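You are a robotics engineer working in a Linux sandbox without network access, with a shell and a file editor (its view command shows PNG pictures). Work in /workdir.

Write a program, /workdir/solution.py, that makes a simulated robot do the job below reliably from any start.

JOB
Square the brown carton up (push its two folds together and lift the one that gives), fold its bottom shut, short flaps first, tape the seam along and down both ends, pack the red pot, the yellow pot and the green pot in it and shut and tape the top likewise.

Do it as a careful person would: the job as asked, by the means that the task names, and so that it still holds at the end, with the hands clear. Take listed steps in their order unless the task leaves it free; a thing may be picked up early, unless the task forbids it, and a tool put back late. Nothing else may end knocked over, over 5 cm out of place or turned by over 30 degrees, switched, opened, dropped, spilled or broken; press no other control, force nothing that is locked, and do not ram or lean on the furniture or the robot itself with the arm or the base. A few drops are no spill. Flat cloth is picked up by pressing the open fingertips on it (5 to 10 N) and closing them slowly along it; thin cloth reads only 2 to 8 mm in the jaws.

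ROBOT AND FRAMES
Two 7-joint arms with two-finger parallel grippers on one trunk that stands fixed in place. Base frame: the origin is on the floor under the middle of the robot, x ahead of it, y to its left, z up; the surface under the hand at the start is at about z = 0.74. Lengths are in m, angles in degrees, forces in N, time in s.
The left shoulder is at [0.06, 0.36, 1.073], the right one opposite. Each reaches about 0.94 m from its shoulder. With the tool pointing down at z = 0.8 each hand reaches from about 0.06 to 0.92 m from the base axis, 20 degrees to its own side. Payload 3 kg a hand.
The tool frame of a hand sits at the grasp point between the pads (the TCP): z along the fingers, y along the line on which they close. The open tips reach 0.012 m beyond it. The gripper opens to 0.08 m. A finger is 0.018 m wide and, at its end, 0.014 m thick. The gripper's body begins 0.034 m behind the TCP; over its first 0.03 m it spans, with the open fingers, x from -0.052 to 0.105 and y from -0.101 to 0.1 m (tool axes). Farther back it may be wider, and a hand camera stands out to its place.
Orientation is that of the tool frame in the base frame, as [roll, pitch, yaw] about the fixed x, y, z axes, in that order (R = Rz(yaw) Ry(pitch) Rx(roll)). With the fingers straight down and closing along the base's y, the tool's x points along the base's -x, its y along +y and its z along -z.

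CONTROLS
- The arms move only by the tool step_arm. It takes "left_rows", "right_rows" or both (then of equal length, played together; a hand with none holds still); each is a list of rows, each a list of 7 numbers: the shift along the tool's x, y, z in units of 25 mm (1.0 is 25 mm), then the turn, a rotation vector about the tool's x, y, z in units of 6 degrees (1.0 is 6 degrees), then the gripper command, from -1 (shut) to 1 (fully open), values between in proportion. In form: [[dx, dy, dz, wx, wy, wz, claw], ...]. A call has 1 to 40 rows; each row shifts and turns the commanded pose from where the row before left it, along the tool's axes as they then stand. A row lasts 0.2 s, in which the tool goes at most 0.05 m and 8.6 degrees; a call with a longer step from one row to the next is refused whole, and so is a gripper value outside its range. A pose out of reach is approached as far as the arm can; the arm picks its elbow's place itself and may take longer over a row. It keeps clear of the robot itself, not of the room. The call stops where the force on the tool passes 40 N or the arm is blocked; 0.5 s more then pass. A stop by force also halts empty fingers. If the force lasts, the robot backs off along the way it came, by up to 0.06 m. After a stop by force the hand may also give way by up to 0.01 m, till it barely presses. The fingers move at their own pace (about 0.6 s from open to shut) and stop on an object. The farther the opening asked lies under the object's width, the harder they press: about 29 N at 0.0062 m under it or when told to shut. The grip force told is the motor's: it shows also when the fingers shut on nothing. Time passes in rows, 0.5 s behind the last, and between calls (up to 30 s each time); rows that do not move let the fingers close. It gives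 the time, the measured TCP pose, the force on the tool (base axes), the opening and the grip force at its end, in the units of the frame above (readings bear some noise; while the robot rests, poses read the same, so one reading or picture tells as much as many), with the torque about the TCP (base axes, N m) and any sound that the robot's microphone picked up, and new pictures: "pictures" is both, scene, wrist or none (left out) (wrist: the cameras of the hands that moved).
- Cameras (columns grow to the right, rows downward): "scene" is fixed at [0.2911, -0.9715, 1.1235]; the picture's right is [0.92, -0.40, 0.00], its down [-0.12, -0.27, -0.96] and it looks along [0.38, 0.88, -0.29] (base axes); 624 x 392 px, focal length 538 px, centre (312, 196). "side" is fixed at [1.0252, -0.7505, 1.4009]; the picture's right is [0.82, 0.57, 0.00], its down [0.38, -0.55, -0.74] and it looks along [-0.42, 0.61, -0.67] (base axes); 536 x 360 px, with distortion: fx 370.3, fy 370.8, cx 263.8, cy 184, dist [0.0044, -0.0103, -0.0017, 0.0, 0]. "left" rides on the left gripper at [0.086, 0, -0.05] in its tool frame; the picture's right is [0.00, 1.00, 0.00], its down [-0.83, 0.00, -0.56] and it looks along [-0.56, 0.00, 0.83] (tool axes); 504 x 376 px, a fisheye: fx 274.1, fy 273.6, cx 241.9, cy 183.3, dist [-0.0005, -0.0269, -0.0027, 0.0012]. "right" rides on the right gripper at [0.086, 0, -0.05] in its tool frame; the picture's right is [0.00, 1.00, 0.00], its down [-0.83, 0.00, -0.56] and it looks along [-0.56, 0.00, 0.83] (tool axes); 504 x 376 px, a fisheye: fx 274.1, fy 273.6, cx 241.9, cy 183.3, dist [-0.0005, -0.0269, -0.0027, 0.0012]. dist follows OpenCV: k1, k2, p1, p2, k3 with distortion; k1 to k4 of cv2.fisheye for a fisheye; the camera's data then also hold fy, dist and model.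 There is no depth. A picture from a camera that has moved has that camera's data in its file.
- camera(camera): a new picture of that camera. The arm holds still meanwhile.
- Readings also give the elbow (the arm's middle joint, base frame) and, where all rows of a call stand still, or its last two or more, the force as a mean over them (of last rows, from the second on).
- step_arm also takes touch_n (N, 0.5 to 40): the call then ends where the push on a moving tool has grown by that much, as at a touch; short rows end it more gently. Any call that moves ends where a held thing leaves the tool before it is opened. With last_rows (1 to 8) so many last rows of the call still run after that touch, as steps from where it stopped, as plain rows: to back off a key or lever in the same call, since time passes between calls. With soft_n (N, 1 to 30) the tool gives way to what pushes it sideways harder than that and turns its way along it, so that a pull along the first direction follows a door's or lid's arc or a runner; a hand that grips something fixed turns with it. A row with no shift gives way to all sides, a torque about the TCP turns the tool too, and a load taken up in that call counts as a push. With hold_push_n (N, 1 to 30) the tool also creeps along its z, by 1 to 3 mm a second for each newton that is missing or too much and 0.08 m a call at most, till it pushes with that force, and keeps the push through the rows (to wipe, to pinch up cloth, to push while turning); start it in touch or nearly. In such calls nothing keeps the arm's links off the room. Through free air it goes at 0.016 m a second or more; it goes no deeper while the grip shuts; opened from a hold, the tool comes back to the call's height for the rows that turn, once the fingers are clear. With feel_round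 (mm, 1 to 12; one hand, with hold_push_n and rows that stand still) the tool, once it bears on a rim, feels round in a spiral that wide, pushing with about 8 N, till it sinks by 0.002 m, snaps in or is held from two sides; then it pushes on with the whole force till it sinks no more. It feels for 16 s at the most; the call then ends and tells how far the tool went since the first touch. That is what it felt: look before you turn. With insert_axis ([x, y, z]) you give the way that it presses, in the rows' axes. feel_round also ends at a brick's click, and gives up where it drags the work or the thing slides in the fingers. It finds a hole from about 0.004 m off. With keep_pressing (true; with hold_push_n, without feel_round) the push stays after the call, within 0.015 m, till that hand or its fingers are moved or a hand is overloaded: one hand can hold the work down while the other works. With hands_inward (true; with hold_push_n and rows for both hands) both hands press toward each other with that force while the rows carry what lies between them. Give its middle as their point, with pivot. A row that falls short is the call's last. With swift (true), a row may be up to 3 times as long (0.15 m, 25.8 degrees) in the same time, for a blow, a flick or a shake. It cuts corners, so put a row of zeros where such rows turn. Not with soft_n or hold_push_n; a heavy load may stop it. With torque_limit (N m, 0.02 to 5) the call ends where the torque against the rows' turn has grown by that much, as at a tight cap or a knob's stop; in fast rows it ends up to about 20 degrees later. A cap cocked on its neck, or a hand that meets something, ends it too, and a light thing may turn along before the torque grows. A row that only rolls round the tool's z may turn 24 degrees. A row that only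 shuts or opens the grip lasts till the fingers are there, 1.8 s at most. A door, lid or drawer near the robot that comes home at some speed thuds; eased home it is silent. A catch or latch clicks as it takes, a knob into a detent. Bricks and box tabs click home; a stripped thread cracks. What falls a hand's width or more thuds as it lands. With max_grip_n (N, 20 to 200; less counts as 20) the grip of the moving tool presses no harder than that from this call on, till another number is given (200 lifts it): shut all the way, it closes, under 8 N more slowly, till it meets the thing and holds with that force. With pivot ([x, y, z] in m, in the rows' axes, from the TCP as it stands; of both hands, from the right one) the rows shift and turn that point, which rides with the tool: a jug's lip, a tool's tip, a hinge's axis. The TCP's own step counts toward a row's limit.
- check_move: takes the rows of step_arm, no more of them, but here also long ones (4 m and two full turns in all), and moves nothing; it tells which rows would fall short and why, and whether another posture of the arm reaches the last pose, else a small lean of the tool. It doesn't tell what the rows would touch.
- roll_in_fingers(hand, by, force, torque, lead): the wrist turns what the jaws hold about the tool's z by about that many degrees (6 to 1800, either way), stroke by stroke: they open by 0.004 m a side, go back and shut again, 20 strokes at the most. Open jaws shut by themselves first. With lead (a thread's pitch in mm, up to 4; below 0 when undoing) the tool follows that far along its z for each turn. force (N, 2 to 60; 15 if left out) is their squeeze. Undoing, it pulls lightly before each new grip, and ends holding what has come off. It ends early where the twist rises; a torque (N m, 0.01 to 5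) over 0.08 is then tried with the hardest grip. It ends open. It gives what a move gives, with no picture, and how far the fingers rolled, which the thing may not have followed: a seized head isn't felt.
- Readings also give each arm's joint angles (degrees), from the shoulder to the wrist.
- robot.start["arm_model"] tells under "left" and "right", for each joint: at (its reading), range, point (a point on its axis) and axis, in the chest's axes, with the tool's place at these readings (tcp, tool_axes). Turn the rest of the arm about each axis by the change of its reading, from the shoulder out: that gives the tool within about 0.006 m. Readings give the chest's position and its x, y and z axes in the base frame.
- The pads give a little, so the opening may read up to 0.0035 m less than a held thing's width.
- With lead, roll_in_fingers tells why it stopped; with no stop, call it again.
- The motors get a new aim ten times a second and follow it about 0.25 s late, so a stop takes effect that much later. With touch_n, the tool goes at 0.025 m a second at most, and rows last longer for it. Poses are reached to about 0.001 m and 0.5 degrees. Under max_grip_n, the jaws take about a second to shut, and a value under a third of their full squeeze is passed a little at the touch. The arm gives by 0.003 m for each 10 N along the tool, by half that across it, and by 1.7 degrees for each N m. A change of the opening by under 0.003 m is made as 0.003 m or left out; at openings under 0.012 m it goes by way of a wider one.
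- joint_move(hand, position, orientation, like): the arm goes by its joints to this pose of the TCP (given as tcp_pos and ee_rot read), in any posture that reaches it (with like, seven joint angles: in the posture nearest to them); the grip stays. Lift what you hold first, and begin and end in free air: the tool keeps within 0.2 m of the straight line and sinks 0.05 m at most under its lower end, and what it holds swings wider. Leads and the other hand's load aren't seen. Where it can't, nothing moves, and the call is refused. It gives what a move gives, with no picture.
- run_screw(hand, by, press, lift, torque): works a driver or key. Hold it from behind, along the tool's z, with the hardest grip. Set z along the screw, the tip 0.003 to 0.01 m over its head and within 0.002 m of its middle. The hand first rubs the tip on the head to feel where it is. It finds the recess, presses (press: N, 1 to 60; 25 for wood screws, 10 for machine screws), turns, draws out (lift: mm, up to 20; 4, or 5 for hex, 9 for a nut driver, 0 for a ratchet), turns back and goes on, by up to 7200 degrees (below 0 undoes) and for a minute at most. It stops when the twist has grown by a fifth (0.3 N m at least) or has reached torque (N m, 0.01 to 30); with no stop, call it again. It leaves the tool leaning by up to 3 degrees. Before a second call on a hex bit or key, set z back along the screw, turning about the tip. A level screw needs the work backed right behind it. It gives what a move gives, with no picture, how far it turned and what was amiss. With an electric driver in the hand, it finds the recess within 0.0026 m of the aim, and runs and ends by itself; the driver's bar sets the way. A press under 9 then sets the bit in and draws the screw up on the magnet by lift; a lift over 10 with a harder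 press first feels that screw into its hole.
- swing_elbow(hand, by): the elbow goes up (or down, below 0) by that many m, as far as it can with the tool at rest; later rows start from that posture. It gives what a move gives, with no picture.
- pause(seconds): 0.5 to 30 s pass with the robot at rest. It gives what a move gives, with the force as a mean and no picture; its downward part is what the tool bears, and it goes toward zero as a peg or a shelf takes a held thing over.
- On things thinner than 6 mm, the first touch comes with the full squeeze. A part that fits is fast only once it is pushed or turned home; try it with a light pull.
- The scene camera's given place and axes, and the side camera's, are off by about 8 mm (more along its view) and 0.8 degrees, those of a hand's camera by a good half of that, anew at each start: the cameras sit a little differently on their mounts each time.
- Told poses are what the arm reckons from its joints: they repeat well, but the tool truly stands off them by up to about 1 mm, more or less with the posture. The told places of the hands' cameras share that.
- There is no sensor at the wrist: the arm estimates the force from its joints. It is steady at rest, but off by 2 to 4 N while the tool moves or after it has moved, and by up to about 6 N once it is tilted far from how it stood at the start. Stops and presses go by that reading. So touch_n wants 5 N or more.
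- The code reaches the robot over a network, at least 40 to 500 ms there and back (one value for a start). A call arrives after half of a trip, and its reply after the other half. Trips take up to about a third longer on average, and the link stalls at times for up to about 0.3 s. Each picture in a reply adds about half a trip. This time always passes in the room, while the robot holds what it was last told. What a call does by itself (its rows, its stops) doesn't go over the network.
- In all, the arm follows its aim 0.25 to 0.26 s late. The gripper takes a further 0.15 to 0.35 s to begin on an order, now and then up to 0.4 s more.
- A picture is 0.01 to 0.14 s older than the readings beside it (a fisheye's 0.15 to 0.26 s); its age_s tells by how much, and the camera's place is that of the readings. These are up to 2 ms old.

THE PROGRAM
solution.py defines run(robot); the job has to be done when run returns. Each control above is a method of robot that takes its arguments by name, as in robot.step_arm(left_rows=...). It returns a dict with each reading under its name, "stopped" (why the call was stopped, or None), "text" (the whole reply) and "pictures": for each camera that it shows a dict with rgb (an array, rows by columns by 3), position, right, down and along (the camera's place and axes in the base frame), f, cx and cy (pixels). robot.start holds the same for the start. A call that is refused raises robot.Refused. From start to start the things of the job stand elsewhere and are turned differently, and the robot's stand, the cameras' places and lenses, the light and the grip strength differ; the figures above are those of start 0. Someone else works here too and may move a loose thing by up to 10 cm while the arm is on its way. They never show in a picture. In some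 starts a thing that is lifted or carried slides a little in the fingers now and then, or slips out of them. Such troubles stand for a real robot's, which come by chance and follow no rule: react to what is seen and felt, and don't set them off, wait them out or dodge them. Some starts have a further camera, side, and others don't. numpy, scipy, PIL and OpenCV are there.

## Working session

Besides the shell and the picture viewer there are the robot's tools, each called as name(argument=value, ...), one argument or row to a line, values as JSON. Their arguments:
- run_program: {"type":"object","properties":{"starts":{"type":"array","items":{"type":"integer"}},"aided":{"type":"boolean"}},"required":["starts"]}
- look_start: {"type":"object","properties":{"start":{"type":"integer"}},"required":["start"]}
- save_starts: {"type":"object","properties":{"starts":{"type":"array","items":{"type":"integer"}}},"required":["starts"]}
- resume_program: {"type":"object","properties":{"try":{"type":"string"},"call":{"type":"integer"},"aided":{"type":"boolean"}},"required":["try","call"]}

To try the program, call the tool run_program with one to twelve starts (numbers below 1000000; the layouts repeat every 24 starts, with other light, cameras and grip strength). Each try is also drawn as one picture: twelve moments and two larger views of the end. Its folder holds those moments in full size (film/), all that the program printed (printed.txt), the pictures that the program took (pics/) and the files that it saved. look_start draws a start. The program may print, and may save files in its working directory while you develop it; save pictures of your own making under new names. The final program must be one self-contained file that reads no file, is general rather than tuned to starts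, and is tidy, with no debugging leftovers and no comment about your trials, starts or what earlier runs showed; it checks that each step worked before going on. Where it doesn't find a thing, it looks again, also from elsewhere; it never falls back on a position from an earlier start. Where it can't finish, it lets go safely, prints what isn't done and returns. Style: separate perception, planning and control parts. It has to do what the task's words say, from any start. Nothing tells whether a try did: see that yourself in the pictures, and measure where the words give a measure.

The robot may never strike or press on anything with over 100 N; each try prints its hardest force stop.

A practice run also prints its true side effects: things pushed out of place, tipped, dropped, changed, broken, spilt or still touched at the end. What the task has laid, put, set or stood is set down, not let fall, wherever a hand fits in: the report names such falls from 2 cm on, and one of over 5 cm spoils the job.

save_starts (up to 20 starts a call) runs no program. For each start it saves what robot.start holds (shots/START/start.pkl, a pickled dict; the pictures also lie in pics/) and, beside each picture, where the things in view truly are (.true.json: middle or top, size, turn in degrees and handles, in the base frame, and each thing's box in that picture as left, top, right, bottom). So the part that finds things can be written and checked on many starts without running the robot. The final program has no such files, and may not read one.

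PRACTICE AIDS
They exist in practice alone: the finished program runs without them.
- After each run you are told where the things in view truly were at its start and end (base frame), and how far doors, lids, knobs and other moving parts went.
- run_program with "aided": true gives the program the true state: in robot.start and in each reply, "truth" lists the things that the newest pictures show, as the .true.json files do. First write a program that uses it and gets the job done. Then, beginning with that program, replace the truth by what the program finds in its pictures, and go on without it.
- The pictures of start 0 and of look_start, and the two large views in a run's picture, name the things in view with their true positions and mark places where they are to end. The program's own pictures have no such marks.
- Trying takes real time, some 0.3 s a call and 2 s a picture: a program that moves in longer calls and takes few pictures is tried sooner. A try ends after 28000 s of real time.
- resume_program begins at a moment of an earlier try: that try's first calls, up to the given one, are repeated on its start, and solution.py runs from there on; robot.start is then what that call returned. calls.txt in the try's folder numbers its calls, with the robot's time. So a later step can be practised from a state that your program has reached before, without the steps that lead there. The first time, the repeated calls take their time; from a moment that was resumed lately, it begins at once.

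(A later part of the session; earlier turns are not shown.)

```bash
cd /workdir && cat src/5_job.py
```

```text
# ======================================================================================
# The job
# ======================================================================================

class Job:
    """The steps of the job. Each looks first, acts, and raises Failure unless it worked."""

    def __init__(self, robot):
        self.body = Body(robot)
        self.planner = Planner(robot.start)
        self.mounts = {hand: np.zeros(6) for hand in HANDS}
        self.scene = self.place = None
        self.former = None              # the carton before a change that has not been checked yet
        self.gun_home = None            # where the gun belongs, while it is not there
        self.held = {}                  # for each hand, the name of what it holds
        self.pot_grip = None            # the pose in which the held pot was taken
        self.packed = []

    # ---- getting about ----

    def enter(self, ways, touched=(), load=(), apart_till=None):
        """Brings the hands to the first poses of the ways, in postures that can follow them."""
        score, tracks = self.planner.postures(ways, self.body.postures(), self.scene, touched, load, apart_till)
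        if score < -0.1:
            raise Failure("the arms cannot reach it")
        waiting = list(ways)
        while waiting:
            routes = ((hand, self.planner.route(hand, self.body.postures(), tracks[hand][0], self.scene, load))
                      for hand in waiting)
            hand, route = next(((hand, route) for hand, route in routes if route), (None, None))
            if not route:
                raise Failure("the arms find no free way")
            for posture in route[:-1]:
                self.swing(hand, posture)
            self.swing(hand, route[-1], ways[hand][0])
            waiting.remove(hand)
        self.body.move({hand: way[:1] for hand, way in ways.items()})

    def swing(self, hand, posture, pose=None, halvings=3):
        """Goes to the posture. A way that the robot refuses is taken in parts, and at last by rows."""
        pose = Pose(*(pose or self.planner.arms[hand].chain(posture))[:2], self.body.aim[hand].opening)
        try:
            self.body.swing(hand, pose, posture)
        except Refusal:
            if halvings:
                self.swing(hand, (self.body.postures()[hand] + posture) / 2, None, halvings - 1)
                self.swing(hand, posture, pose, halvings - 1)
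            else:
                self.body.creep({hand: [pose]})

    def stand_off(self, *hands):
        ways = {hand: way for hand, way in stand_off(self.place).items() if hand in (hands or HANDS)
                and np.linalg.norm(way[0].point - self.body.aim[hand].point) > 0.001}
        if ways:
            self.enter(ways)

    # ---- looking ----

    def view(self, hand):
        return View(self.body.picture(hand), self.mounts[hand])

    def view_from(self, hand, poses):
        """A view from the first of the poses that the hand gets to easily, if there is one."""
        for pose in poses:
            if self.planner.postures({hand: [pose]}, self.body.postures(), self.scene)[0] > 0.5:
                self.enter({hand: [pose]})
                return [self.view(hand)]
        return []

    def search_views(self, near):
        """More and more views of the table: from the hands' waiting places, from afar, from close by."""
        self.stand_off()
        views = [self.view(hand) for hand in HANDS]
        yield views
        self.enter(overview(0.05))
        views = views + [self.view(hand) for hand in HANDS]
        yield views
        for hand, azimuth in (("left", 100), ("right", -100), ("left", 180)):
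            self.stand_off()
            views = views + self.view_from(hand, views_of(near.point(), azimuth, 25, 0.4))
            yield views

    def look_for(self, what, find, near):
        for views in self.search_views(near):
            found = find(views)
            if found:
                return found
        raise Failure(f"the {what} is not to be seen")

    def expect(self, carton):
        self.former, self.scene.carton = self.scene.carton, carton

    def see_carton(self):
        """Finds the carton as it is expected, as it was before, or more or less opened."""
        guesses = [guess for guess in (self.scene.carton, self.former) if guess]
        if isinstance(guesses[0], Tube):
            guesses += [replace(guesses[0], skew=skew) for skew in (2.3, 17, 40, 75) if abs(skew - guesses[0].skew) > 8]
        self.scene.carton = self.look_for("carton", lambda views: find_carton(views, guesses, self.scene.room), guesses[0])
        self.former = None
        return self.scene.carton

    def see_pot(self, colour):
        self.scene.pots[colour] = self.look_for(
            colour + " pot", lambda views: find_pot(views, colour, self.scene), self.scene.pots.get(colour, self.place))

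    def see_gun(self):
        self.scene.gun = self.look_for("tape gun", lambda views: find_gun(views, self.scene.room), self.gun_home or self.place)

    def see_tape(self):
        """Whether tape runs along the seam and down both ends."""
        box = self.see_carton()
        views = [self.view(hand) for hand in HANDS]
        if not seam_is_taped(views, box):
            return False
        for hand, poses in end_views(box).items():
            views += self.view_from(hand, poses)
            self.stand_off(hand)
        return all(end_is_taped(views, box, side) for side in (1, -1))

    def check_carton(self):
        views = [self.view(hand) for hand in HANDS if hand not in self.held]
        if overlap(views, self.scene.carton.solids(), ["card", "orange"], self.scene.room) < 0.85:
            raise Failure("the carton has moved")

    # ---- taking hold and letting go ----

    def approach_carton(self, make):
        """Brings the hands through a manoeuvre's first two phases, which end close by the carton."""
        plan = make(self.scene.carton)
        self.enter(joined(plan), ["carton"])
        self.check_carton()
        self.body.creep(list(plan.values())[1])
        self.check_carton()
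        return plan

    def holds(self, hand):
        """Whether the fingers still stand as far apart as what they took is wide."""
        least, most = (0.018, 0.03) if self.held.get(hand) == "gun" else (0.047, 0.059)
        return hand in self.held and least < self.body.opening(hand) < most

    def check_held(self, hand):
        if not self.holds(hand):
            raise Failure("the hand has lost what it held")

    def grasp(self, hand, name):
        self.body.grip(hand, 0)
        self.held[hand] = name
        self.check_held(hand)

    def set_down(self, hand, plan):
        self.body.move(plan["lower"], 0.015)
        self.check_held(hand)
        self.body.settle(plan["set"])
        self.body.grip(hand, plan["off"][hand][0].opening)
        del self.held[hand]
        self.body.move(plan["off"], 0.02)

    def take_pot(self, colour, make):
        """Looks at the pot from right above it, then grips and lifts it. Gives the hand and the plan."""
        ways = joined(make(self.scene.pots[colour]))
        hand, = ways
        self.enter(ways, [colour])
        pot = find_pot([self.view(hand)], colour, self.scene)
        if pot is None or apart(pot.point(), self.scene.pots[colour].point()) > 0.006:
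            raise Failure(f"the {colour} pot has moved")
        plan = make(pot)
        self.body.creep(plan["grip"])
        if overlap([self.view(hand)], pot_solids(pot), [colour], self.scene.room) < 0.6:
            raise Failure(f"the {colour} pot has moved")
        self.pot_grip = self.body.aim[hand]
        del self.scene.pots[colour]
        self.grasp(hand, colour)
        self.body.move(plan["lift"], 0.025)
        self.check_held(hand)
        return hand, plan

    def move_pot(self, colour, make, spot):
        hand, plan = self.take_pot(colour, make)
        self.body.move(plan["carry"], 0.025)
        self.set_down(hand, plan)
        self.scene.pots[colour] = spot

    def take_gun(self):
        """Looks at the gun from right above it, then grips and lifts it. Gives its handle's look."""
        for _ in range(3):
            self.enter(joined(handle_gun(self.scene.gun), ["over", "grip", "lift"]), ["gun"])
            expected, gun = self.scene.gun, find_gun([self.view("right")], self.scene.room)
            self.scene.gun = gun
            if gun is None or apart(gun.point(), expected.point()) < 0.01 and abs(wrap(gun.yaw - expected.yaw)) < 5:
                break
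        else:
            raise Failure("the tape gun does not lie still")
        if gun is None:
            raise Failure("the tape gun has moved")
        plan = handle_gun(gun)
        self.body.creep(plan["grip"])
        if overlap([self.view("right")], lying_gun_solids(gun)[:1], ["red"], self.scene.room) < 0.7:
            raise Failure("the tape gun has moved")
        self.gun_home, self.scene.gun = self.gun_home or gun, None
        self.grasp("right", "gun")
        width = handle_width(self.view("right"))
        self.body.move(plan["lift"], 0.025)
        self.gun_sag(width)
        return width

    def gun_sag(self, width):
        """By how many degrees the gun has sagged in the fingers since its handle looked that wide."""
        self.check_held("right")
        sag = math.log(max(handle_width(self.view("right")), 1) / width) / 0.033
        if not -4 < sag < 9:
            raise Failure("the tape gun has slid in the fingers")
        return sag

    def put_gun_back(self):
        plan = handle_gun(self.gun_home)
        self.enter(joined(plan, ["lift", "lower", "set", "off"]), load=GUN_BALLS)
        self.set_down("right", plan)
        self.scene.gun, self.gun_home = self.gun_home, None

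    def put_pot_back(self, hand):
        grip = self.pot_grip
        plan = put_pot(at_height(grip.point, TABLE), grip.axes, grip.point[2] - TABLE, 0.085, hand)
        self.enter(joined(plan), load=POT_BALLS)
        self.set_down(hand, plan)

    # ---- recovering ----

    def back_off(self, hand):
        """Takes a hand up and away from what it may touch."""
        pose, holding = self.body.aim[hand], hand in self.held
        if obstacles(self.scene).gap(hand_balls(*pose, GUN_BALLS if holding else ())) > 0.05:
            return
        if not holding:
            pose = shifted(pose, 0, max(pose.opening, min(self.body.opening(hand) + 0.02, OPEN)))
            self.body.grip(hand, pose.opening)
        level = pose.axes[2, 2] > -0.5 and not holding
        back = shifted(pose, -0.045 * pose.axes[:, 2] * level + 0.01 * Z)
        self.body.move({hand: [back, shifted(back, np.clip(1.03 - back.point[2], 0.04, 0.2) * Z)]}, 0.015)

    def let_go(self):
        """Takes the hands clear and puts back what they hold."""
        self.held = {hand: name for hand, name in self.held.items() if self.holds(hand)}
        for hand in HANDS:
            with contextlib.suppress(Failure):
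                self.back_off(hand)
        for hand, name in list(self.held.items()):
            if name == "gun":
                self.put_gun_back()
            else:
                self.put_pot_back(hand)

    def look_round(self):
        """Finds the loose things anew."""
        self.see_carton()
        if not self.scene.gun:
            self.see_gun()
        for colour in POTS:
            if colour not in self.packed:
                self.see_pot(colour)

    def attempt(self, step, tries=5):
        """Does a step; after a failure it lets go, looks round and tries again."""
        for number in range(tries + 1):
            try:
                if number and self.scene:
                    self.let_go()
                if number == tries:
                    break
                if number and self.place:
                    self.look_round()
                step()
                return True
            except Failure as failure:
                print(f"{failure}.".capitalize())
        return False

    # ---- the steps ----

    def survey(self):
        """Finds the room and the things, and learns the cameras' mounts from views all round."""
        views = []
        for forward in (0.0, 0.08, -0.08):
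            self.body.move(overview(forward), 0.04)
            views += [self.view(hand) for hand in HANDS]
            room = find_room(views)
            self.scene = Scene(room, find_carton(views, [Tube(room.edge + 0.2, (room.left + room.right) / 2 + 0.1, -90)],
                                                 room, 0.28, 60, 0.75), find_gun(views, room))
            if self.scene.carton and self.scene.gun:
                break
        else:
            raise Failure("the flat carton or the tape gun is not to be seen")
        self.place = work_place(self.scene)
        for hand, side, ahead in (("left", 1, -0.15), ("right", -1, 0.28)):
            target = self.scene.carton.point(ahead)
            target[0] = min(target[0], 0.7)
            toward = yaw_of(self.planner.arms[hand].pivots[0] - target)
            for aside, tilt, distance in ((-75, 30, 0.38), (75, 34, 0.34), (0, 22, 0.3)):
                views += self.view_from(hand, views_of(target, toward + side * aside, tilt, distance))
            self.stand_off(hand)
        self.scene, _ = calibrate(views, self.scene, list(self.mounts.values()))
        self.scene.room = find_room(views)
        self.scene.pots = {colour: pot for colour in POTS if (pot := find_pot(views, colour, self.scene))}
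        self.scene, agreement = calibrate(views, self.scene, list(self.mounts.values()))
        if agreement < 0.88:
            raise Failure("the pictures do not agree with each other")
        self.place = work_place(self.scene)

    def clear_pots(self):
        """Puts aside the pots that stand where the carton is to be worked on."""
        space = WorkSpace(opening_place(self.scene, self.place), self.place)
        for _ in range(8):
            for colour in POTS:
                self.see_pot(colour)
            if not next(parkings(self.scene, space), None):
                return
            for colour, spot in itertools.islice(parkings(self.scene, space), 8):
                if make := self.planner.choose(parking_moves(self.scene, colour, spot), colour, self.body.postures(), self.scene):
                    self.move_pot(colour, make, spot)
                    break
            else:
                raise Failure("the pots cannot be put aside")
        raise Failure("the pots stay in the way")

    def place_flat(self):
        """Slides the flat carton to where both hands have room at its folds."""
        for _ in range(5):
            flat, goal = self.see_carton(), opening_place(self.scene, self.place)
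            if apart(flat.point(), goal.point()) < 0.012 and abs(flat.yaw - goal.yaw) < 4:
                return
            plan = self.approach_carton(lambda carton: drag(carton, goal))
            self.body.move(plan["press"], 0.004)
            self.body.move(plan["slide"], 0.01, 3)
            self.body.move(plan["off"])
            self.expect(goal)
        raise Failure("the flat carton does not slide into place")

    def open_fold(self, plan):
        """Pushes the flat carton's folds together, lifts the right one and straddles it."""
        try:
            self.body.move(plan["start"], 0.003, rest=0)
            self.body.move(plan["lift"], 0.005)
        except Failure:
            way = self.scene.carton.ahead
            self.body.move({hand: [shifted(self.body.aim[hand], 0.02 * side * way)] for hand, side in zip(HANDS, (-1, 1))}, 0.004)
            raise
        self.body.move(plan["ease"], 0.012, rest=0)
        self.body.move(plan["straddle"])

    def square_up(self):
        if self.see_carton().skew >= 62:
            return
        plan = self.approach_carton(square_up)
        if "lift" in plan:
            self.open_fold(plan)
        self.expect(replace(self.scene.carton, skew=75))
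        self.body.move(plan["raise"], 0.008, 3)
        self.body.move(plan["release"], 0.005, rest=0)
        self.body.move(plan["aside"], rest=0)
        for pose in plan["bend"]["right"]:
            self.body.move({"right": [pose]}, 0.005, 3, rest=0)
            if self.body.lag("right")[2] < -0.014:
                break
        self.body.move(plan["back"], 0.008, rest=0)
        self.body.move(plan["off"])
        if self.see_carton().skew < 62:
            raise Failure("the carton did not open")

    def stand_up(self):
        if isinstance(self.scene.carton, Tube):
            self.stand_off("left")
            plan = self.approach_carton(lambda tube: stand_up(tube, self.place))
            self.body.grip("right", 0)
            self.expect(replace(self.place, skew=self.scene.carton.skew))
            self.body.move(plan["swing"], 0.03, 6, rest=0)
            self.body.move(plan["set"], 0.008)
            self.body.grip("right", 0.03)
            self.body.move(plan["off"])
        if isinstance(self.see_carton(), Tube):
            raise Failure("the carton does not stand")

    def fold_short_flaps(self):
        plan = self.approach_carton(fold_short_flaps)
        self.body.move(plan["fold"], 0.007)
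        self.body.move(plan["bend"], 0.007)
        self.body.move(plan["off"], 0.015)
        self.expect(replace(self.scene.carton, skew=88, short_flaps=(92, 92)))
        if min(self.see_carton().short_flaps) < 70:
            raise Failure("a short flap sprang back")

    def fold_long_flaps(self):
        plan = self.approach_carton(fold_long_flaps)
        self.body.move(plan["fold"], 0.008, 4)
        self.body.move(plan["off"], 0.02)
        self.expect(replace(self.scene.carton, skew=90, long_flaps=(45, 45)))
        if min(self.see_carton().long_flaps) < 30:
            raise Failure("a long flap sprang back")

    def feel(self, taping, face, inward, wanted):
        """Presses the roller on a face till it is held back by `wanted`, and notes where the face lay.

        The arm gives way to that push, and so does a weak grip, which the gun then prises open.
        """
        opening = self.body.opening("right")
        for _ in range(9):
            self.body.move(taping.plan()[face], 0.004)
            prised = max(0, self.body.opening("right") - opening - 0.00022)
            excess = self.body.lag("right", ROLLER_IN_HAND) @ inward + 8 * prised - wanted
            if abs(excess) < 0.0013 + 4 * prised:
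                return
            setattr(taping, face, getattr(taping, face) + np.clip(1.2 * excess, -0.0035, 0.0035))
        raise Failure("the roller does not meet the carton")

    def stick_tape(self, taping):
        """Rolls up the far end in three stages, and presses harder in each till tape is heard to unroll."""
        self.body.sounds = ""
        for heard, (phase, pushes) in enumerate((("low", 10), ("middle", 4), ("high", 4))):
            self.body.move(taping.plan()[phase], 0.004)
            while pushes and self.body.sounds.count("rip") <= heard:
                taping.far, pushes = taping.far - 0.0015, pushes - 1
                self.body.move(taping.plan()[phase])
            if "rip" not in self.body.sounds:
                raise Failure("the tape does not stick")

    def cut_tape(self, poses):
        """Tilts the gun onto its blade till the tape is heard to part."""
        self.body.sounds = ""
        for pose in poses:
            if "snap" not in self.body.sounds:
                self.body.move({"right": [pose]}, 0.004, 3)

    def lay_tape(self):
        """The left hand holds the flaps, then the box, while the right one draws the gun over it."""
        hold = self.approach_carton(hold_flaps)
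        self.body.move(hold["press"], 0.004)
        self.expect(replace(self.scene.carton, long_flaps=(90, 90)))
        box = self.scene.carton
        handle = self.take_gun()
        taping = self.planner.taping(self.body.postures(), self.scene)
        self.enter(joined(taping.plan()), ["carton"], GUN_BALLS, apart_till=taping.together())
        taping.sag = self.gun_sag(handle)
        self.body.move(taping.plan()["ready"], 0.02)
        self.stick_tape(taping)
        self.body.move(taping.plan()["rise"], 0.005, rest=0)
        self.feel(taping, "top", -Z, 0.006)
        self.body.move(taping.plan()["begin"], 0.005)
        self.body.move(hold["off"], rest=0)
        self.body.move(taping.plan()["seam"], 0.015)
        hold = hold_box(box)
        self.enter(joined(hold), ["carton"])
        self.body.move(hold["near"], rest=0)
        self.body.move(hold["press"], 0.005)
        self.body.move(taping.plan()["round"], 0.005, 6)
        self.feel(taping, "near", box.ahead, 0.005)
        self.body.move(taping.plan()["down"], 0.005)
        self.cut_tape(taping.plan()["cut"]["right"])
        self.body.move(taping.plan()["off"], 0.012)
        self.body.move(hold["off"])
        self.put_gun_back()

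    def tape(self):
        if not self.see_tape():
            self.lay_tape()
            if not self.see_tape():
                raise Failure("the tape does not run along the seam and down both ends")
        if self.gun_home:
            self.take_gun()
            self.put_gun_back()

    def turn_over(self):
        if not self.scene.carton.closed_below:
            plan = self.approach_carton(turn_over)
            self.body.move(plan["clamp"], 0.005)
            self.body.move(plan["lift"], 0.015)
            self.expect(Box(*pose_of(self.scene.carton), closed_below=True))
            self.body.move(plan["turn"], 0.015, 6)
            self.body.move(plan["set"], 0.01)
            self.body.move(plan["off"], 0.015)
        if not self.see_carton().closed_below:
            raise Failure("the carton has not turned over")

    def spread_long_flaps(self):
        plan = self.approach_carton(spread_long_flaps)
        self.body.move(plan["bend"], 0.01)
        self.body.move(plan["off"], 0.02)
        self.expect(replace(self.scene.carton, long_flaps=(-53, -53)))
        if max(self.see_carton().long_flaps) > -42:
            raise Failure("a long flap does not stay open")

    def fetching_move(self, colour, scene, least):
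        return self.planner.choose(fetching_moves(scene.carton, len(self.packed)), colour, self.body.postures(), scene, least)

    def bring_to_box(self, colour):
        """Moves a pot to a spot from which it can be taken the way the box needs."""
        for spot in spots_by_box(self.scene, colour)[:10]:
            if self.fetching_move(colour, replace(self.scene, pots={**self.scene.pots, colour: spot}), 0.25):
                if make := self.planner.choose(parking_moves(self.scene, colour, spot), colour, self.body.postures(), self.scene):
                    return self.move_pot(colour, make, spot)
        raise Failure(f"the {colour} pot cannot be reached")

    def pack(self, colour):
        for _ in range(3):
            self.see_pot(colour)
            if make := self.fetching_move(colour, self.scene, 0.12):
                break
            self.bring_to_box(colour)
        else:
            raise Failure(f"the {colour} pot cannot be reached")
        self.enter(make_room(self.place))
        hand, _ = self.take_pot(colour, make)
        plan = packing_move(self.scene.carton, len(self.packed))
        self.enter(joined(plan), ["carton"], POT_BALLS)
        self.check_held(hand)
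        self.set_down(hand, plan)
        if not pot_in_box([self.view(hand)], colour, self.scene.carton):
            raise Failure(f"the {colour} pot is not in the box")
        self.packed.append(colour)

    def steps(self):
        def shutting(end):
            return [(f"fold the short {end} flaps", self.fold_short_flaps),
                    (f"fold the long {end} flaps", self.fold_long_flaps), (f"tape the {end}", self.tape)]
        return [("find the things", self.survey), ("put the pots aside", self.clear_pots),
                ("lay the carton ready", self.place_flat), ("square the carton up", self.square_up),
                ("stand it on end", self.stand_up), *shutting("bottom"), ("turn it over", self.turn_over),
                ("open its top", self.spread_long_flaps),
                *[(f"pack the {colour} pot", functools.partial(self.pack, colour)) for colour in POTS],
                *shutting("top")]
```

```bash
cd /workdir && cat src/3_planning.py | sed -n 1,400p
```

```text
# ======================================================================================
# Planning: the arms and what they must keep clear of
# ======================================================================================

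Pose = collections.namedtuple("Pose", "point axes opening")

OPEN = 0.08
PLANNING_STEP = (0.04, 12)      # paths are checked every so many metres and degrees
DOWN = frame(-Z, -X)

# Balls (x, y, z, radius) that stand for a hand and for what it holds, in tool axes.
HAND_BALLS = [(0, y, z, 0.022) for y in (-0.08, -0.04, 0, 0.04, 0.08) for z in (-0.056, -0.09)] + [
    (0.088, 0, -0.065, 0.024), (-0.035, 0, -0.064, 0.022), (0, 0, -0.155, 0.046)]
GUN_BALLS = [(GUN_GRIP - ahead, left, 0, radius) for ahead, left, radius in ((*ROLL, 0.056), (*ROLLER, 0.028), (-0.048, 0, 0.02))]
POT_BALLS = [(0, 0, 0.014, 0.036)]


def shifted(pose, by, opening=None):
    return Pose(pose.point + by, pose.axes, pose.opening if opening is None else opening)


def tips_at(point, axes, opening):
    """The pose that puts the middle of the fingers' ends at that point."""
    return Pose(point - 0.012 * axes[:, 2], axes, opening)


def subdivide(starts, ways, step, turn_step):
    """Cuts the hands' ways into poses at most a step apart that belong together in time."""
    poses = {hand: [starts[hand]] for hand in ways}
    for goals in zip(*ways.values()):
        legs = {hand: (poses[hand][-1], goal, rotvec(poses[hand][-1].axes.T @ goal.axes))
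                for hand, goal in zip(ways, goals)}
        count = max(math.ceil(max(np.linalg.norm(b.point - a.point) / step,
                                  np.degrees(np.linalg.norm(twist)) / turn_step, 1) - 1e-6)
                    for a, b, twist in legs.values())
        for hand, (a, b, twist) in legs.items():
            poses[hand] += [Pose(a.point + (b.point - a.point) * k / count,
                                 a.axes @ Rotation.from_rotvec(twist * k / count).as_matrix(), b.opening)
                            for k in range(1, count + 1)]
    return {hand: way[1:] for hand, way in poses.items()}


def hand_balls(points, axes, opening, load=()):
    """The hand's balls (x, y, z, radius) for a row of tool poses."""
    fingers = [(0, side * (opening / 2 + out), z, radius) for side in (1, -1)
               for out, z, radius in ((0.007, 0.002, 0.009), (0.013, -0.022, 0.013))]
    local = np.array([*HAND_BALLS, *fingers, *load])
    centres = points[..., None, :] + local[:, :3] @ np.swapaxes(axes, -1, -2)
    return np.concatenate([centres, np.broadcast_to(local[:, 3:], centres.shape[:-1] + (1,))], axis=-1)


def gap_between(first, second):
    """The smallest gap between two sets of balls."""
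    distance = np.linalg.norm(first[..., :, None, :3] - second[..., None, :, :3], axis=-1)
    return (distance - first[..., :, None, 3] - second[..., None, :, 3]).min(axis=(-1, -2))


class Obstacles:
    """Blocks and cylinders, for measuring gaps to."""

    def __init__(self, solids):
        self.shapes = []
        for solid in solids:
            corners, k = solid.corners, len(solid.corners) // 2
            side, sweep = corners[1] - corners[0], corners[k] - corners[0]
            axes = frame(sweep, side)
            middle = corners.mean(axis=0)
            local = np.abs((corners - middle) @ axes)
            radius = np.hypot(local[:, 0], local[:, 1]).max() if k > 4 else 0.0
            self.shapes.append((middle, axes, local.max(axis=0) * ((0, 0, 1) if radius else 1), radius))

    def gap(self, balls):
        gap = np.full(balls.shape[:-2], 1.0)
        for middle, axes, half, radius in self.shapes:
            out = np.maximum(np.abs((balls[..., :3] - middle) @ axes) - half, 0)
            distance = np.hypot(np.maximum(np.hypot(out[..., 0], out[..., 1]) - radius, 0), out[..., 2])
            gap = np.minimum(gap, (distance - balls[..., 3]).min(axis=-1))
        return gap


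def fixed_solids(room):
    """The walls with their door posts, and the leaflet."""
    solids = [Solid.block(vec(room.edge + 0.72, -2, 0), X, 4 * Y, 3 * Z)]
    for y, out in ((room.left, Y), (room.right, -Y)):
        solids += [Solid.block(vec(room.edge - 0.06, y, 0), X, out, 3 * Z),
                   Solid.block(vec(room.edge - 0.07, y, 0) - 0.025 * out, 0.07 * X, out, 3 * Z)]
    if room.leaflet:
        ahead, left = room.leaflet.ahead, room.leaflet.left
        slope = 0.0965 * ahead + 0.265 * Z
        solids.append(Solid.block(room.leaflet.point(-0.006, -0.21), slope, 0.42 * left,
                                  0.3 * np.cross(left, unit(slope))))
    return solids


def loose_solids(scene):
    """The solids of the loose things, by name."""
    solids = {colour: pot_solids(pot) for colour, pot in scene.pots.items()}
    if scene.carton:
        solids["carton"] = scene.carton.solids()
    if scene.gun:
        solids["gun"] = lying_gun_solids(scene.gun)
    solids["table"] = [Solid.block(vec(scene.room.edge - 0.01, -2, TABLE), X, 4 * Y, -0.2 * Z)]
    return solids


def obstacles(scene, but=()):
    loose = [solid for name, solids in loose_solids(scene).items() if name not in but for solid in solids]
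    return Obstacles(fixed_solids(scene.room) + loose)


class Arm:
    """An arm's kinematics, worked out for many postures at a time."""

    RADII = vec(0.07, 0.07, 0.065, 0.065, 0.06, 0.055, 0.035, 0.05, 0.05, 0.048)

    def __init__(self, start, hand):
        model = start["arm_model"][hand]
        chest, origin = np.array(start["chest axes"], float), np.array(start["chest position"], float)
        self.zero = np.array(model["at"], float)
        self.low, self.high = np.array(model["range"], float).T
        self.pivots = np.array(model["point"]) @ chest + origin
        self.hinges = np.array([unit(axis) for axis in model["axis"]]) @ chest
        self.tcp = np.array(model["tcp"]) @ chest + origin
        self.tool = Rotation.from_matrix((np.array(model["tool_axes"]) @ chest).T).as_matrix()
        self.backward = -np.sign(self.hinges[6] @ self.tool[:, 2])     # the arms mirror each other
        self.crosses = np.array([np.cross(np.eye(3), axis) for axis in self.hinges])

    def chain(self, postures):
        """The tool's place and axes, and each joint's pivot and axis."""
        angles = np.radians(postures - self.zero)[..., None, None]
        turns = np.eye(3) + np.sin(angles) * self.crosses + (1 - np.cos(angles)) * (self.crosses @ self.crosses)
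        axes, shift, pivots, hinges = np.eye(3), np.zeros(postures.shape[:-1] + (3,)), [], []
        for i in range(7):
            pivots.append(axes @ self.pivots[i] + shift)
            axes = axes @ turns[..., i, :, :]
            hinges.append(axes @ self.hinges[i])
            shift = pivots[-1] - axes @ self.pivots[i]
        return axes @ self.tcp + shift, axes @ self.tool, np.stack(pivots, axis=-2), np.stack(hinges, axis=-2)

    def solve(self, postures, pose, rounds):
        """Moves the postures to the pose with the least joint motion, as the robot does.

        Gives them with what they miss the pose by and how freely they move there.
        """
        for k in range(rounds + 1):
            point, axes, pivots, hinges = self.chain(postures)
            miss = np.c_[pose.point - point, 0.3 * rotvec(pose.axes @ np.swapaxes(axes, 1, 2))]
            rates = np.concatenate([np.cross(hinges, point[:, None] - pivots), 0.3 * hinges], axis=2)
            square = np.swapaxes(rates, 1, 2) @ rates
            if k == rounds:
                return postures, np.linalg.norm(miss, axis=1), np.sqrt(np.abs(np.linalg.eigvalsh(square)[:, 0]))
            change = (rates @ np.linalg.solve(square + 1e-4 * np.eye(6), miss[..., None]))[..., 0]
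            change *= np.minimum(1, 0.4 / (np.abs(change).max(axis=1, keepdims=True) + 1e-9))
            postures = np.clip(postures + np.degrees(change), self.low, self.high)

    def postures(self, pose, near):
        """A spread of postures that reach the pose, with the elbow up and the shoulder forward."""
        seeds = np.random.default_rng(0).uniform((-50, -10, -70, 60, -150, 10, -190), (50, 50, 70, 150, 150, 130, 100), (150, 7))
        found, miss, _ = self.solve(np.vstack([near, seeds]), pose, 30)
        kept = []
        for posture in found[(miss < 5e-4) & (np.abs(found[:, 0]) < 115) & (np.abs(found[:, 2]) < 125)]:
            if all(np.abs(posture - other).max() > 7 for other in kept):
                kept.append(posture)
        return np.array(kept).reshape(-1, 7)

    def balls(self, postures):
        """Balls (x, y, z, radius) that stand for the links, without the hand."""
        _, _, pivots, hinges = self.chain(postures)
        shoulder, upper, elbow, wrist, flange = (pivots[..., i, :] for i in (1, 2, 3, 4, 6))
        bend, fork = hinges[..., 3, :], -hinges[..., 5, :]
        back, rear = self.backward * hinges[..., 4, :], self.backward * hinges[..., 6, :]
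        centres = np.stack([(shoulder + upper) / 2, upper, elbow + 0.05 * bend, elbow - 0.05 * bend,
                            wrist + 0.3 * back, wrist + 0.21 * back, wrist + 0.11 * back + 0.075 * fork,
                            wrist + 0.07 * fork, wrist, flange + 0.125 * rear], axis=-2)
        return np.concatenate([centres, np.broadcast_to(self.RADII[:, None], centres.shape[:-1] + (1,))], axis=-1)

    def all_balls(self, postures, load=()):
        return np.concatenate([self.balls(postures), hand_balls(*self.chain(postures)[:2], OPEN, load)], axis=-2)


class Planner:
    """Finds postures in which tool paths can be followed, and joint routes to them."""

    GAP = 0.04          # gaps, joint margins and mobilities from which on all is well
    MARGIN = 20.0
    MOBILITY = 0.06

    def __init__(self, start):
        self.arms = {hand: Arm(start, hand) for hand in HANDS}

    def hand_gap(self, path, around, load=()):
        return min(around.gap(hand_balls(pose.point, pose.axes, pose.opening, load)) for pose in path)

    def tracks(self, hand, path, now, around):
        """Each way to follow the path: its postures, and a score that is above 0 if it works."""
        arm = self.arms[hand]
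        postures = arm.postures(path[0], now)
        if not len(postures):
            return np.zeros((0, len(path), 7)), np.zeros(0)
        track, score = [], np.ones(len(postures))
        for pose in path:
            postures, miss, mobility = arm.solve(postures, pose, 3)
            margin = np.minimum(postures - arm.low, arm.high - postures).min(axis=1)
            score = np.min([score, (margin - 2) / self.MARGIN, mobility / self.MOBILITY - 0.1, 1.2 - miss / 0.001], axis=0)
            track.append(postures)
        track = np.stack(track, axis=1)
        return track, np.minimum(score, around.gap(arm.balls(track)).min(axis=1) / self.GAP)

    def postures(self, ways, now, scene, touched=(), load=(), apart_till=None):
        """The best postures to begin these ways in: (score, {hand: track of postures}).

        With `apart_till` the other arm stays where it is for only that many poses of the path.
        """
        starts = {hand: way[0] for hand, way in ways.items()}
        paths = subdivide(starts, ways, *PLANNING_STEP)
        links = obstacles(scene, but=[name for name in touched if name in POTS or name == "gun"])
        untouched = obstacles(scene, but=[*touched, "table"])
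        limit = min(self.hand_gap(path, untouched, load) for path in paths.values()) / (self.GAP / 4)
        choices = {}
        for hand in HANDS:
            if hand not in ways:
                choices[hand] = [(1.0, 0.0, now[hand][None], self.arms[hand].all_balls(now[hand][None]))]
                continue
            tracks, scores = self.tracks(hand, paths[hand], now[hand], links)
            costs = 0.001 * np.linalg.norm(tracks[:, 0] - now[hand], axis=1)
            choices[hand] = [(scores[i], costs[i], tracks[i], self.arms[hand].all_balls(tracks[i, :apart_till], load))
                             for i in np.argsort(costs - scores)[:10]]
        best, best_worth = (-np.inf, {}), -np.inf
        for left, right in itertools.product(*choices.values()):
            arms_only = len(Arm.RADII)
            between = min(gap_between(left[3][:, :arms_only], right[3]).min(), gap_between(left[3], right[3][:, :arms_only]).min())
            score = min(left[0], right[0], between / self.GAP)
            worth = score + 0.2 * (left[0] + right[0]) - left[1] - right[1]
            if worth > best_worth:
                tracks = {hand: choice[2] for hand, choice in zip(HANDS, (left, right)) if hand in ways}
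                best, best_worth = (min(score, limit), tracks), worth
        return best

    def choose(self, makers, colour, now, scene, least=0.0):
        """Of these makers of a manoeuvre on a pot, the first that is easy, else the best, or None."""
        best, around = None, obstacles(scene, but=[colour, "table"])
        for make in makers:
            ways = joined(make(scene.pots[colour]))
            if all(self.hand_gap(way, around) > 0.003 for way in ways.values()):
                score, _ = self.postures(ways, now, scene, [colour])
                if score > least:
                    best, least = make, score
                if score > 0.4:
                    break
        return best

    def taping(self, now, scene):
        """The way to tape the box with the gun tilted as far as there is room and reach."""
        for tilt in (45, 40, 35, 30, 25, 20, 10, 0):
            taping = Taping(scene.carton, tilt)
            if all(self.postures(ways, now, scene, ["carton"], GUN_BALLS, taping.together())[0] > least
                   for ways, least in ((taping.beginning(), 0.4), (joined(taping.plan()), 0.1))):
                break
        return taping

    def route(self, hand, now, goal, scene, load=()):
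        """Postures that lead from the present one to the goal through free air, or None."""
        arm, around = self.arms[hand], obstacles(scene)
        other = next(self.arms[h].all_balls(now[h]) for h in HANDS if h != hand)

        def gaps(postures):
            balls = arm.all_balls(postures, load)
            return np.minimum(around.gap(balls), gap_between(balls, other))

        def free(first, last):
            share = np.linspace(0, 1, 21)[:, None]
            postures = first[:, None] + (last - first)[:, None] * share
            points = arm.chain(postures)[0]
            line = points[:, :1] + (points[:, -1:] - points[:, :1]) * share
            near_line = np.linalg.norm(points - line, axis=2).max(axis=1) < 0.17
            stays_up = points[..., 2].min(axis=1) > np.minimum(points[:, 0, 2], points[:, -1, 2]) - 0.04
            return near_line & stays_up & (gaps(postures).min(axis=1) > wanted)

        start = now[hand]
        wanted = min(0.035, gaps(start) - 0.004, gaps(goal) - 0.004)
        if gap_between(arm.all_balls(goal, load), other) < 0:
            return None
        if free(start[None], goal[None])[0]:
            return [goal]
        random = np.random.default_rng(0)
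        for count, spread in ((1, 12), (1, 25), (2, 15), (2, 28), (3, 15), (3, 28)):
            stops = np.linspace(start, goal, count + 2) + np.zeros((300, 1, 1))
            stops[:, 1:-1] += random.normal(0, spread, (300, 1, 7)) + random.normal(0, spread / 3, (300, count, 7))
            stops[:, 1:-1] = np.clip(stops[:, 1:-1], arm.low + 8, arm.high - 8)
            for k in range(count + 1):
                stops = stops[free(stops[:, k], stops[:, k + 1])] if len(stops) else stops
            if len(stops):
                return list(stops[np.linalg.norm(np.diff(stops, axis=1), axis=2).sum(axis=1).argmin(), 1:])
        return None


# ======================================================================================
# Planning: places
# ======================================================================================

SEAM_YAW = -21.0        # gives each arm one end and one side of the box


def gun_side(scene):
    """The y of the gun's leftmost point."""
    return max(solid.corners[:, 1].max() for solid in lying_gun_solids(scene.gun))


def before_leaflet(room, right, left):
    """The least x of the leaflet's foot between these two y."""
    if room.leaflet is None:
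        return room.edge + 0.7
    sides = np.clip([right, left], room.leaflet.y - 0.21, room.leaflet.y + 0.21) - room.leaflet.y
    return room.leaflet.x - (math.tan(math.radians(room.leaflet.yaw)) * sides).max()


def work_place(scene):
    """Where the box is to stand: in good reach of both arms, and clear of wall, gun and leaflet."""
    room = scene.room
    y = max(min(-0.06, room.left - 0.44), gun_side(scene) + 0.31)
    x = np.clip(before_leaflet(room, y - 0.15, y) - 0.285, 0.57, 0.62)
    return Box(max(x, room.edge + 0.09), y, SEAM_YAW)


def opening_place(scene, place):
    """Where the flat carton is to lie, with room for the right hand between its fold and the gun."""
    gun = Obstacles(lying_gun_solids(scene.gun))
    for y in place.y - 0.06 + np.arange(0, 0.2, 0.01):
        x = min(0.63, before_leaflet(scene.room, y - 0.26, y + 0.22) - 0.165)
        flat = Tube(max(x, scene.room.edge + 0.09), y, -90.0)
        balls = np.vstack([hand_balls(*pose) for pose in joined(square_up(flat))["right"]])
        if gun.gap(balls) > 0.02 and y - 0.26 > gun_side(scene) + 0.03:
            break
    return flat


class WorkSpace:
    """The room that the hands and the carton will need, which the pots have to leave."""

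    def __init__(self, flat, place):
        tube, shut = replace(flat, skew=75), replace(place, long_flaps=(90, 90))
        wrist = [(0, 0, -0.215, 0.056)]
        balls = []
        for manoeuvre in (square_up(flat), stand_up(tube, place), turn_over(shut)):
            ways = joined(manoeuvre)
            for path in subdivide({hand: way[0] for hand, way in ways.items()}, ways, 0.03, 15).values():
                balls += [hand_balls(*pose, wrist) for pose in path]
        self.balls = np.vstack(balls)
        self.cartons = Obstacles(flat.solids() + replace(flat, skew=140).solids())
        self.place = place

    def allows(self, pot, margin=0.0):
        if (pot.point() - self.place.point()) @ self.place.left < 0.235 + margin:
            return False
        body = Solid.cylinder(pot.point(), POT_RADIUS + margin, POT_HEIGHT, sides=8)
        return (Obstacles([body]).gap(self.balls) > 0.008
                and self.cartons.gap(np.r_[pot.point(z=TABLE + 0.02), POT_RADIUS + margin][None]) > 0.025)


def parkings(scene, space):
    """The pots that are in the way, each with a free spot to take it to; the best pairs first."""
    def spaced(spot, others):
        return all(apart(spot.point(), other.point()) > 0.087 for other in others)

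    room, pots = scene.room, scene.pots
    settled = [colour for colour, pot in pots.items() if space.allows(pot) and pot.y < room.left - 0.075
               and all(apart(pot.point(), other.point()) > 0.075 for other in pots.values() if other is not pot)]
    if len(settled) == len(pots):
        return
    grid = [Thing(x, y) for x in np.arange(max(room.edge + 0.045, 0.47), 0.89, 0.015)
            for y in np.arange(room.left - 0.085, space.place.y + 0.12, -0.015)[::-1]]
    grid = [spot for spot in grid if space.allows(spot, margin=0.004)]
    for count, from_wall in itertools.product(range(len(settled), -1, -1), (0.17, 0.14, 0.11, 0.08)):
        for staying in itertools.combinations(settled, count):
            spots = []
            for spot in grid:
                if spot.y < room.left - from_wall and spaced(spot, spots + [pots[colour] for colour in staying]):
                    spots.append(spot)
            if len(spots) >= len(pots) - count:
                pairs = [(colour, spot) for colour in pots if colour not in staying for spot in spots[:len(pots) - count + 1]
                         if spaced(spot, [pot for name, pot in pots.items() if name != colour])
                         and apart(spot.point(), pots[colour].point()) > 0.01]
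                yield from sorted(pairs, key=lambda pair: apart(pair[1].point(), pots[pair[0]].point()))
    raise Failure("there is no free place to put the pots aside")


def spots_by_box(scene, colour):
    """Free spots at the box's left for that pot, the handiest first."""
    room, box = scene.room, scene.carton
    spots = [box.point(ahead, left) for ahead in np.arange(-0.2, 0.21, 0.05) for left in (0.25, 0.29, 0.33)]
    return [Thing(*spot[:2]) for spot in sorted(spots, key=lambda spot: apart(spot, box.point(-0.03, 0.27)))
            if spot[0] > room.edge + 0.045 and spot[1] < room.left - 0.085
            and all(apart(spot, pot.point()) > 0.087 for name, pot in scene.pots.items() if name != colour)]


# ======================================================================================
# Planning: tool paths. A manoeuvre is {phase: {hand: [poses]}}, in the order of its phases.
# ======================================================================================
```

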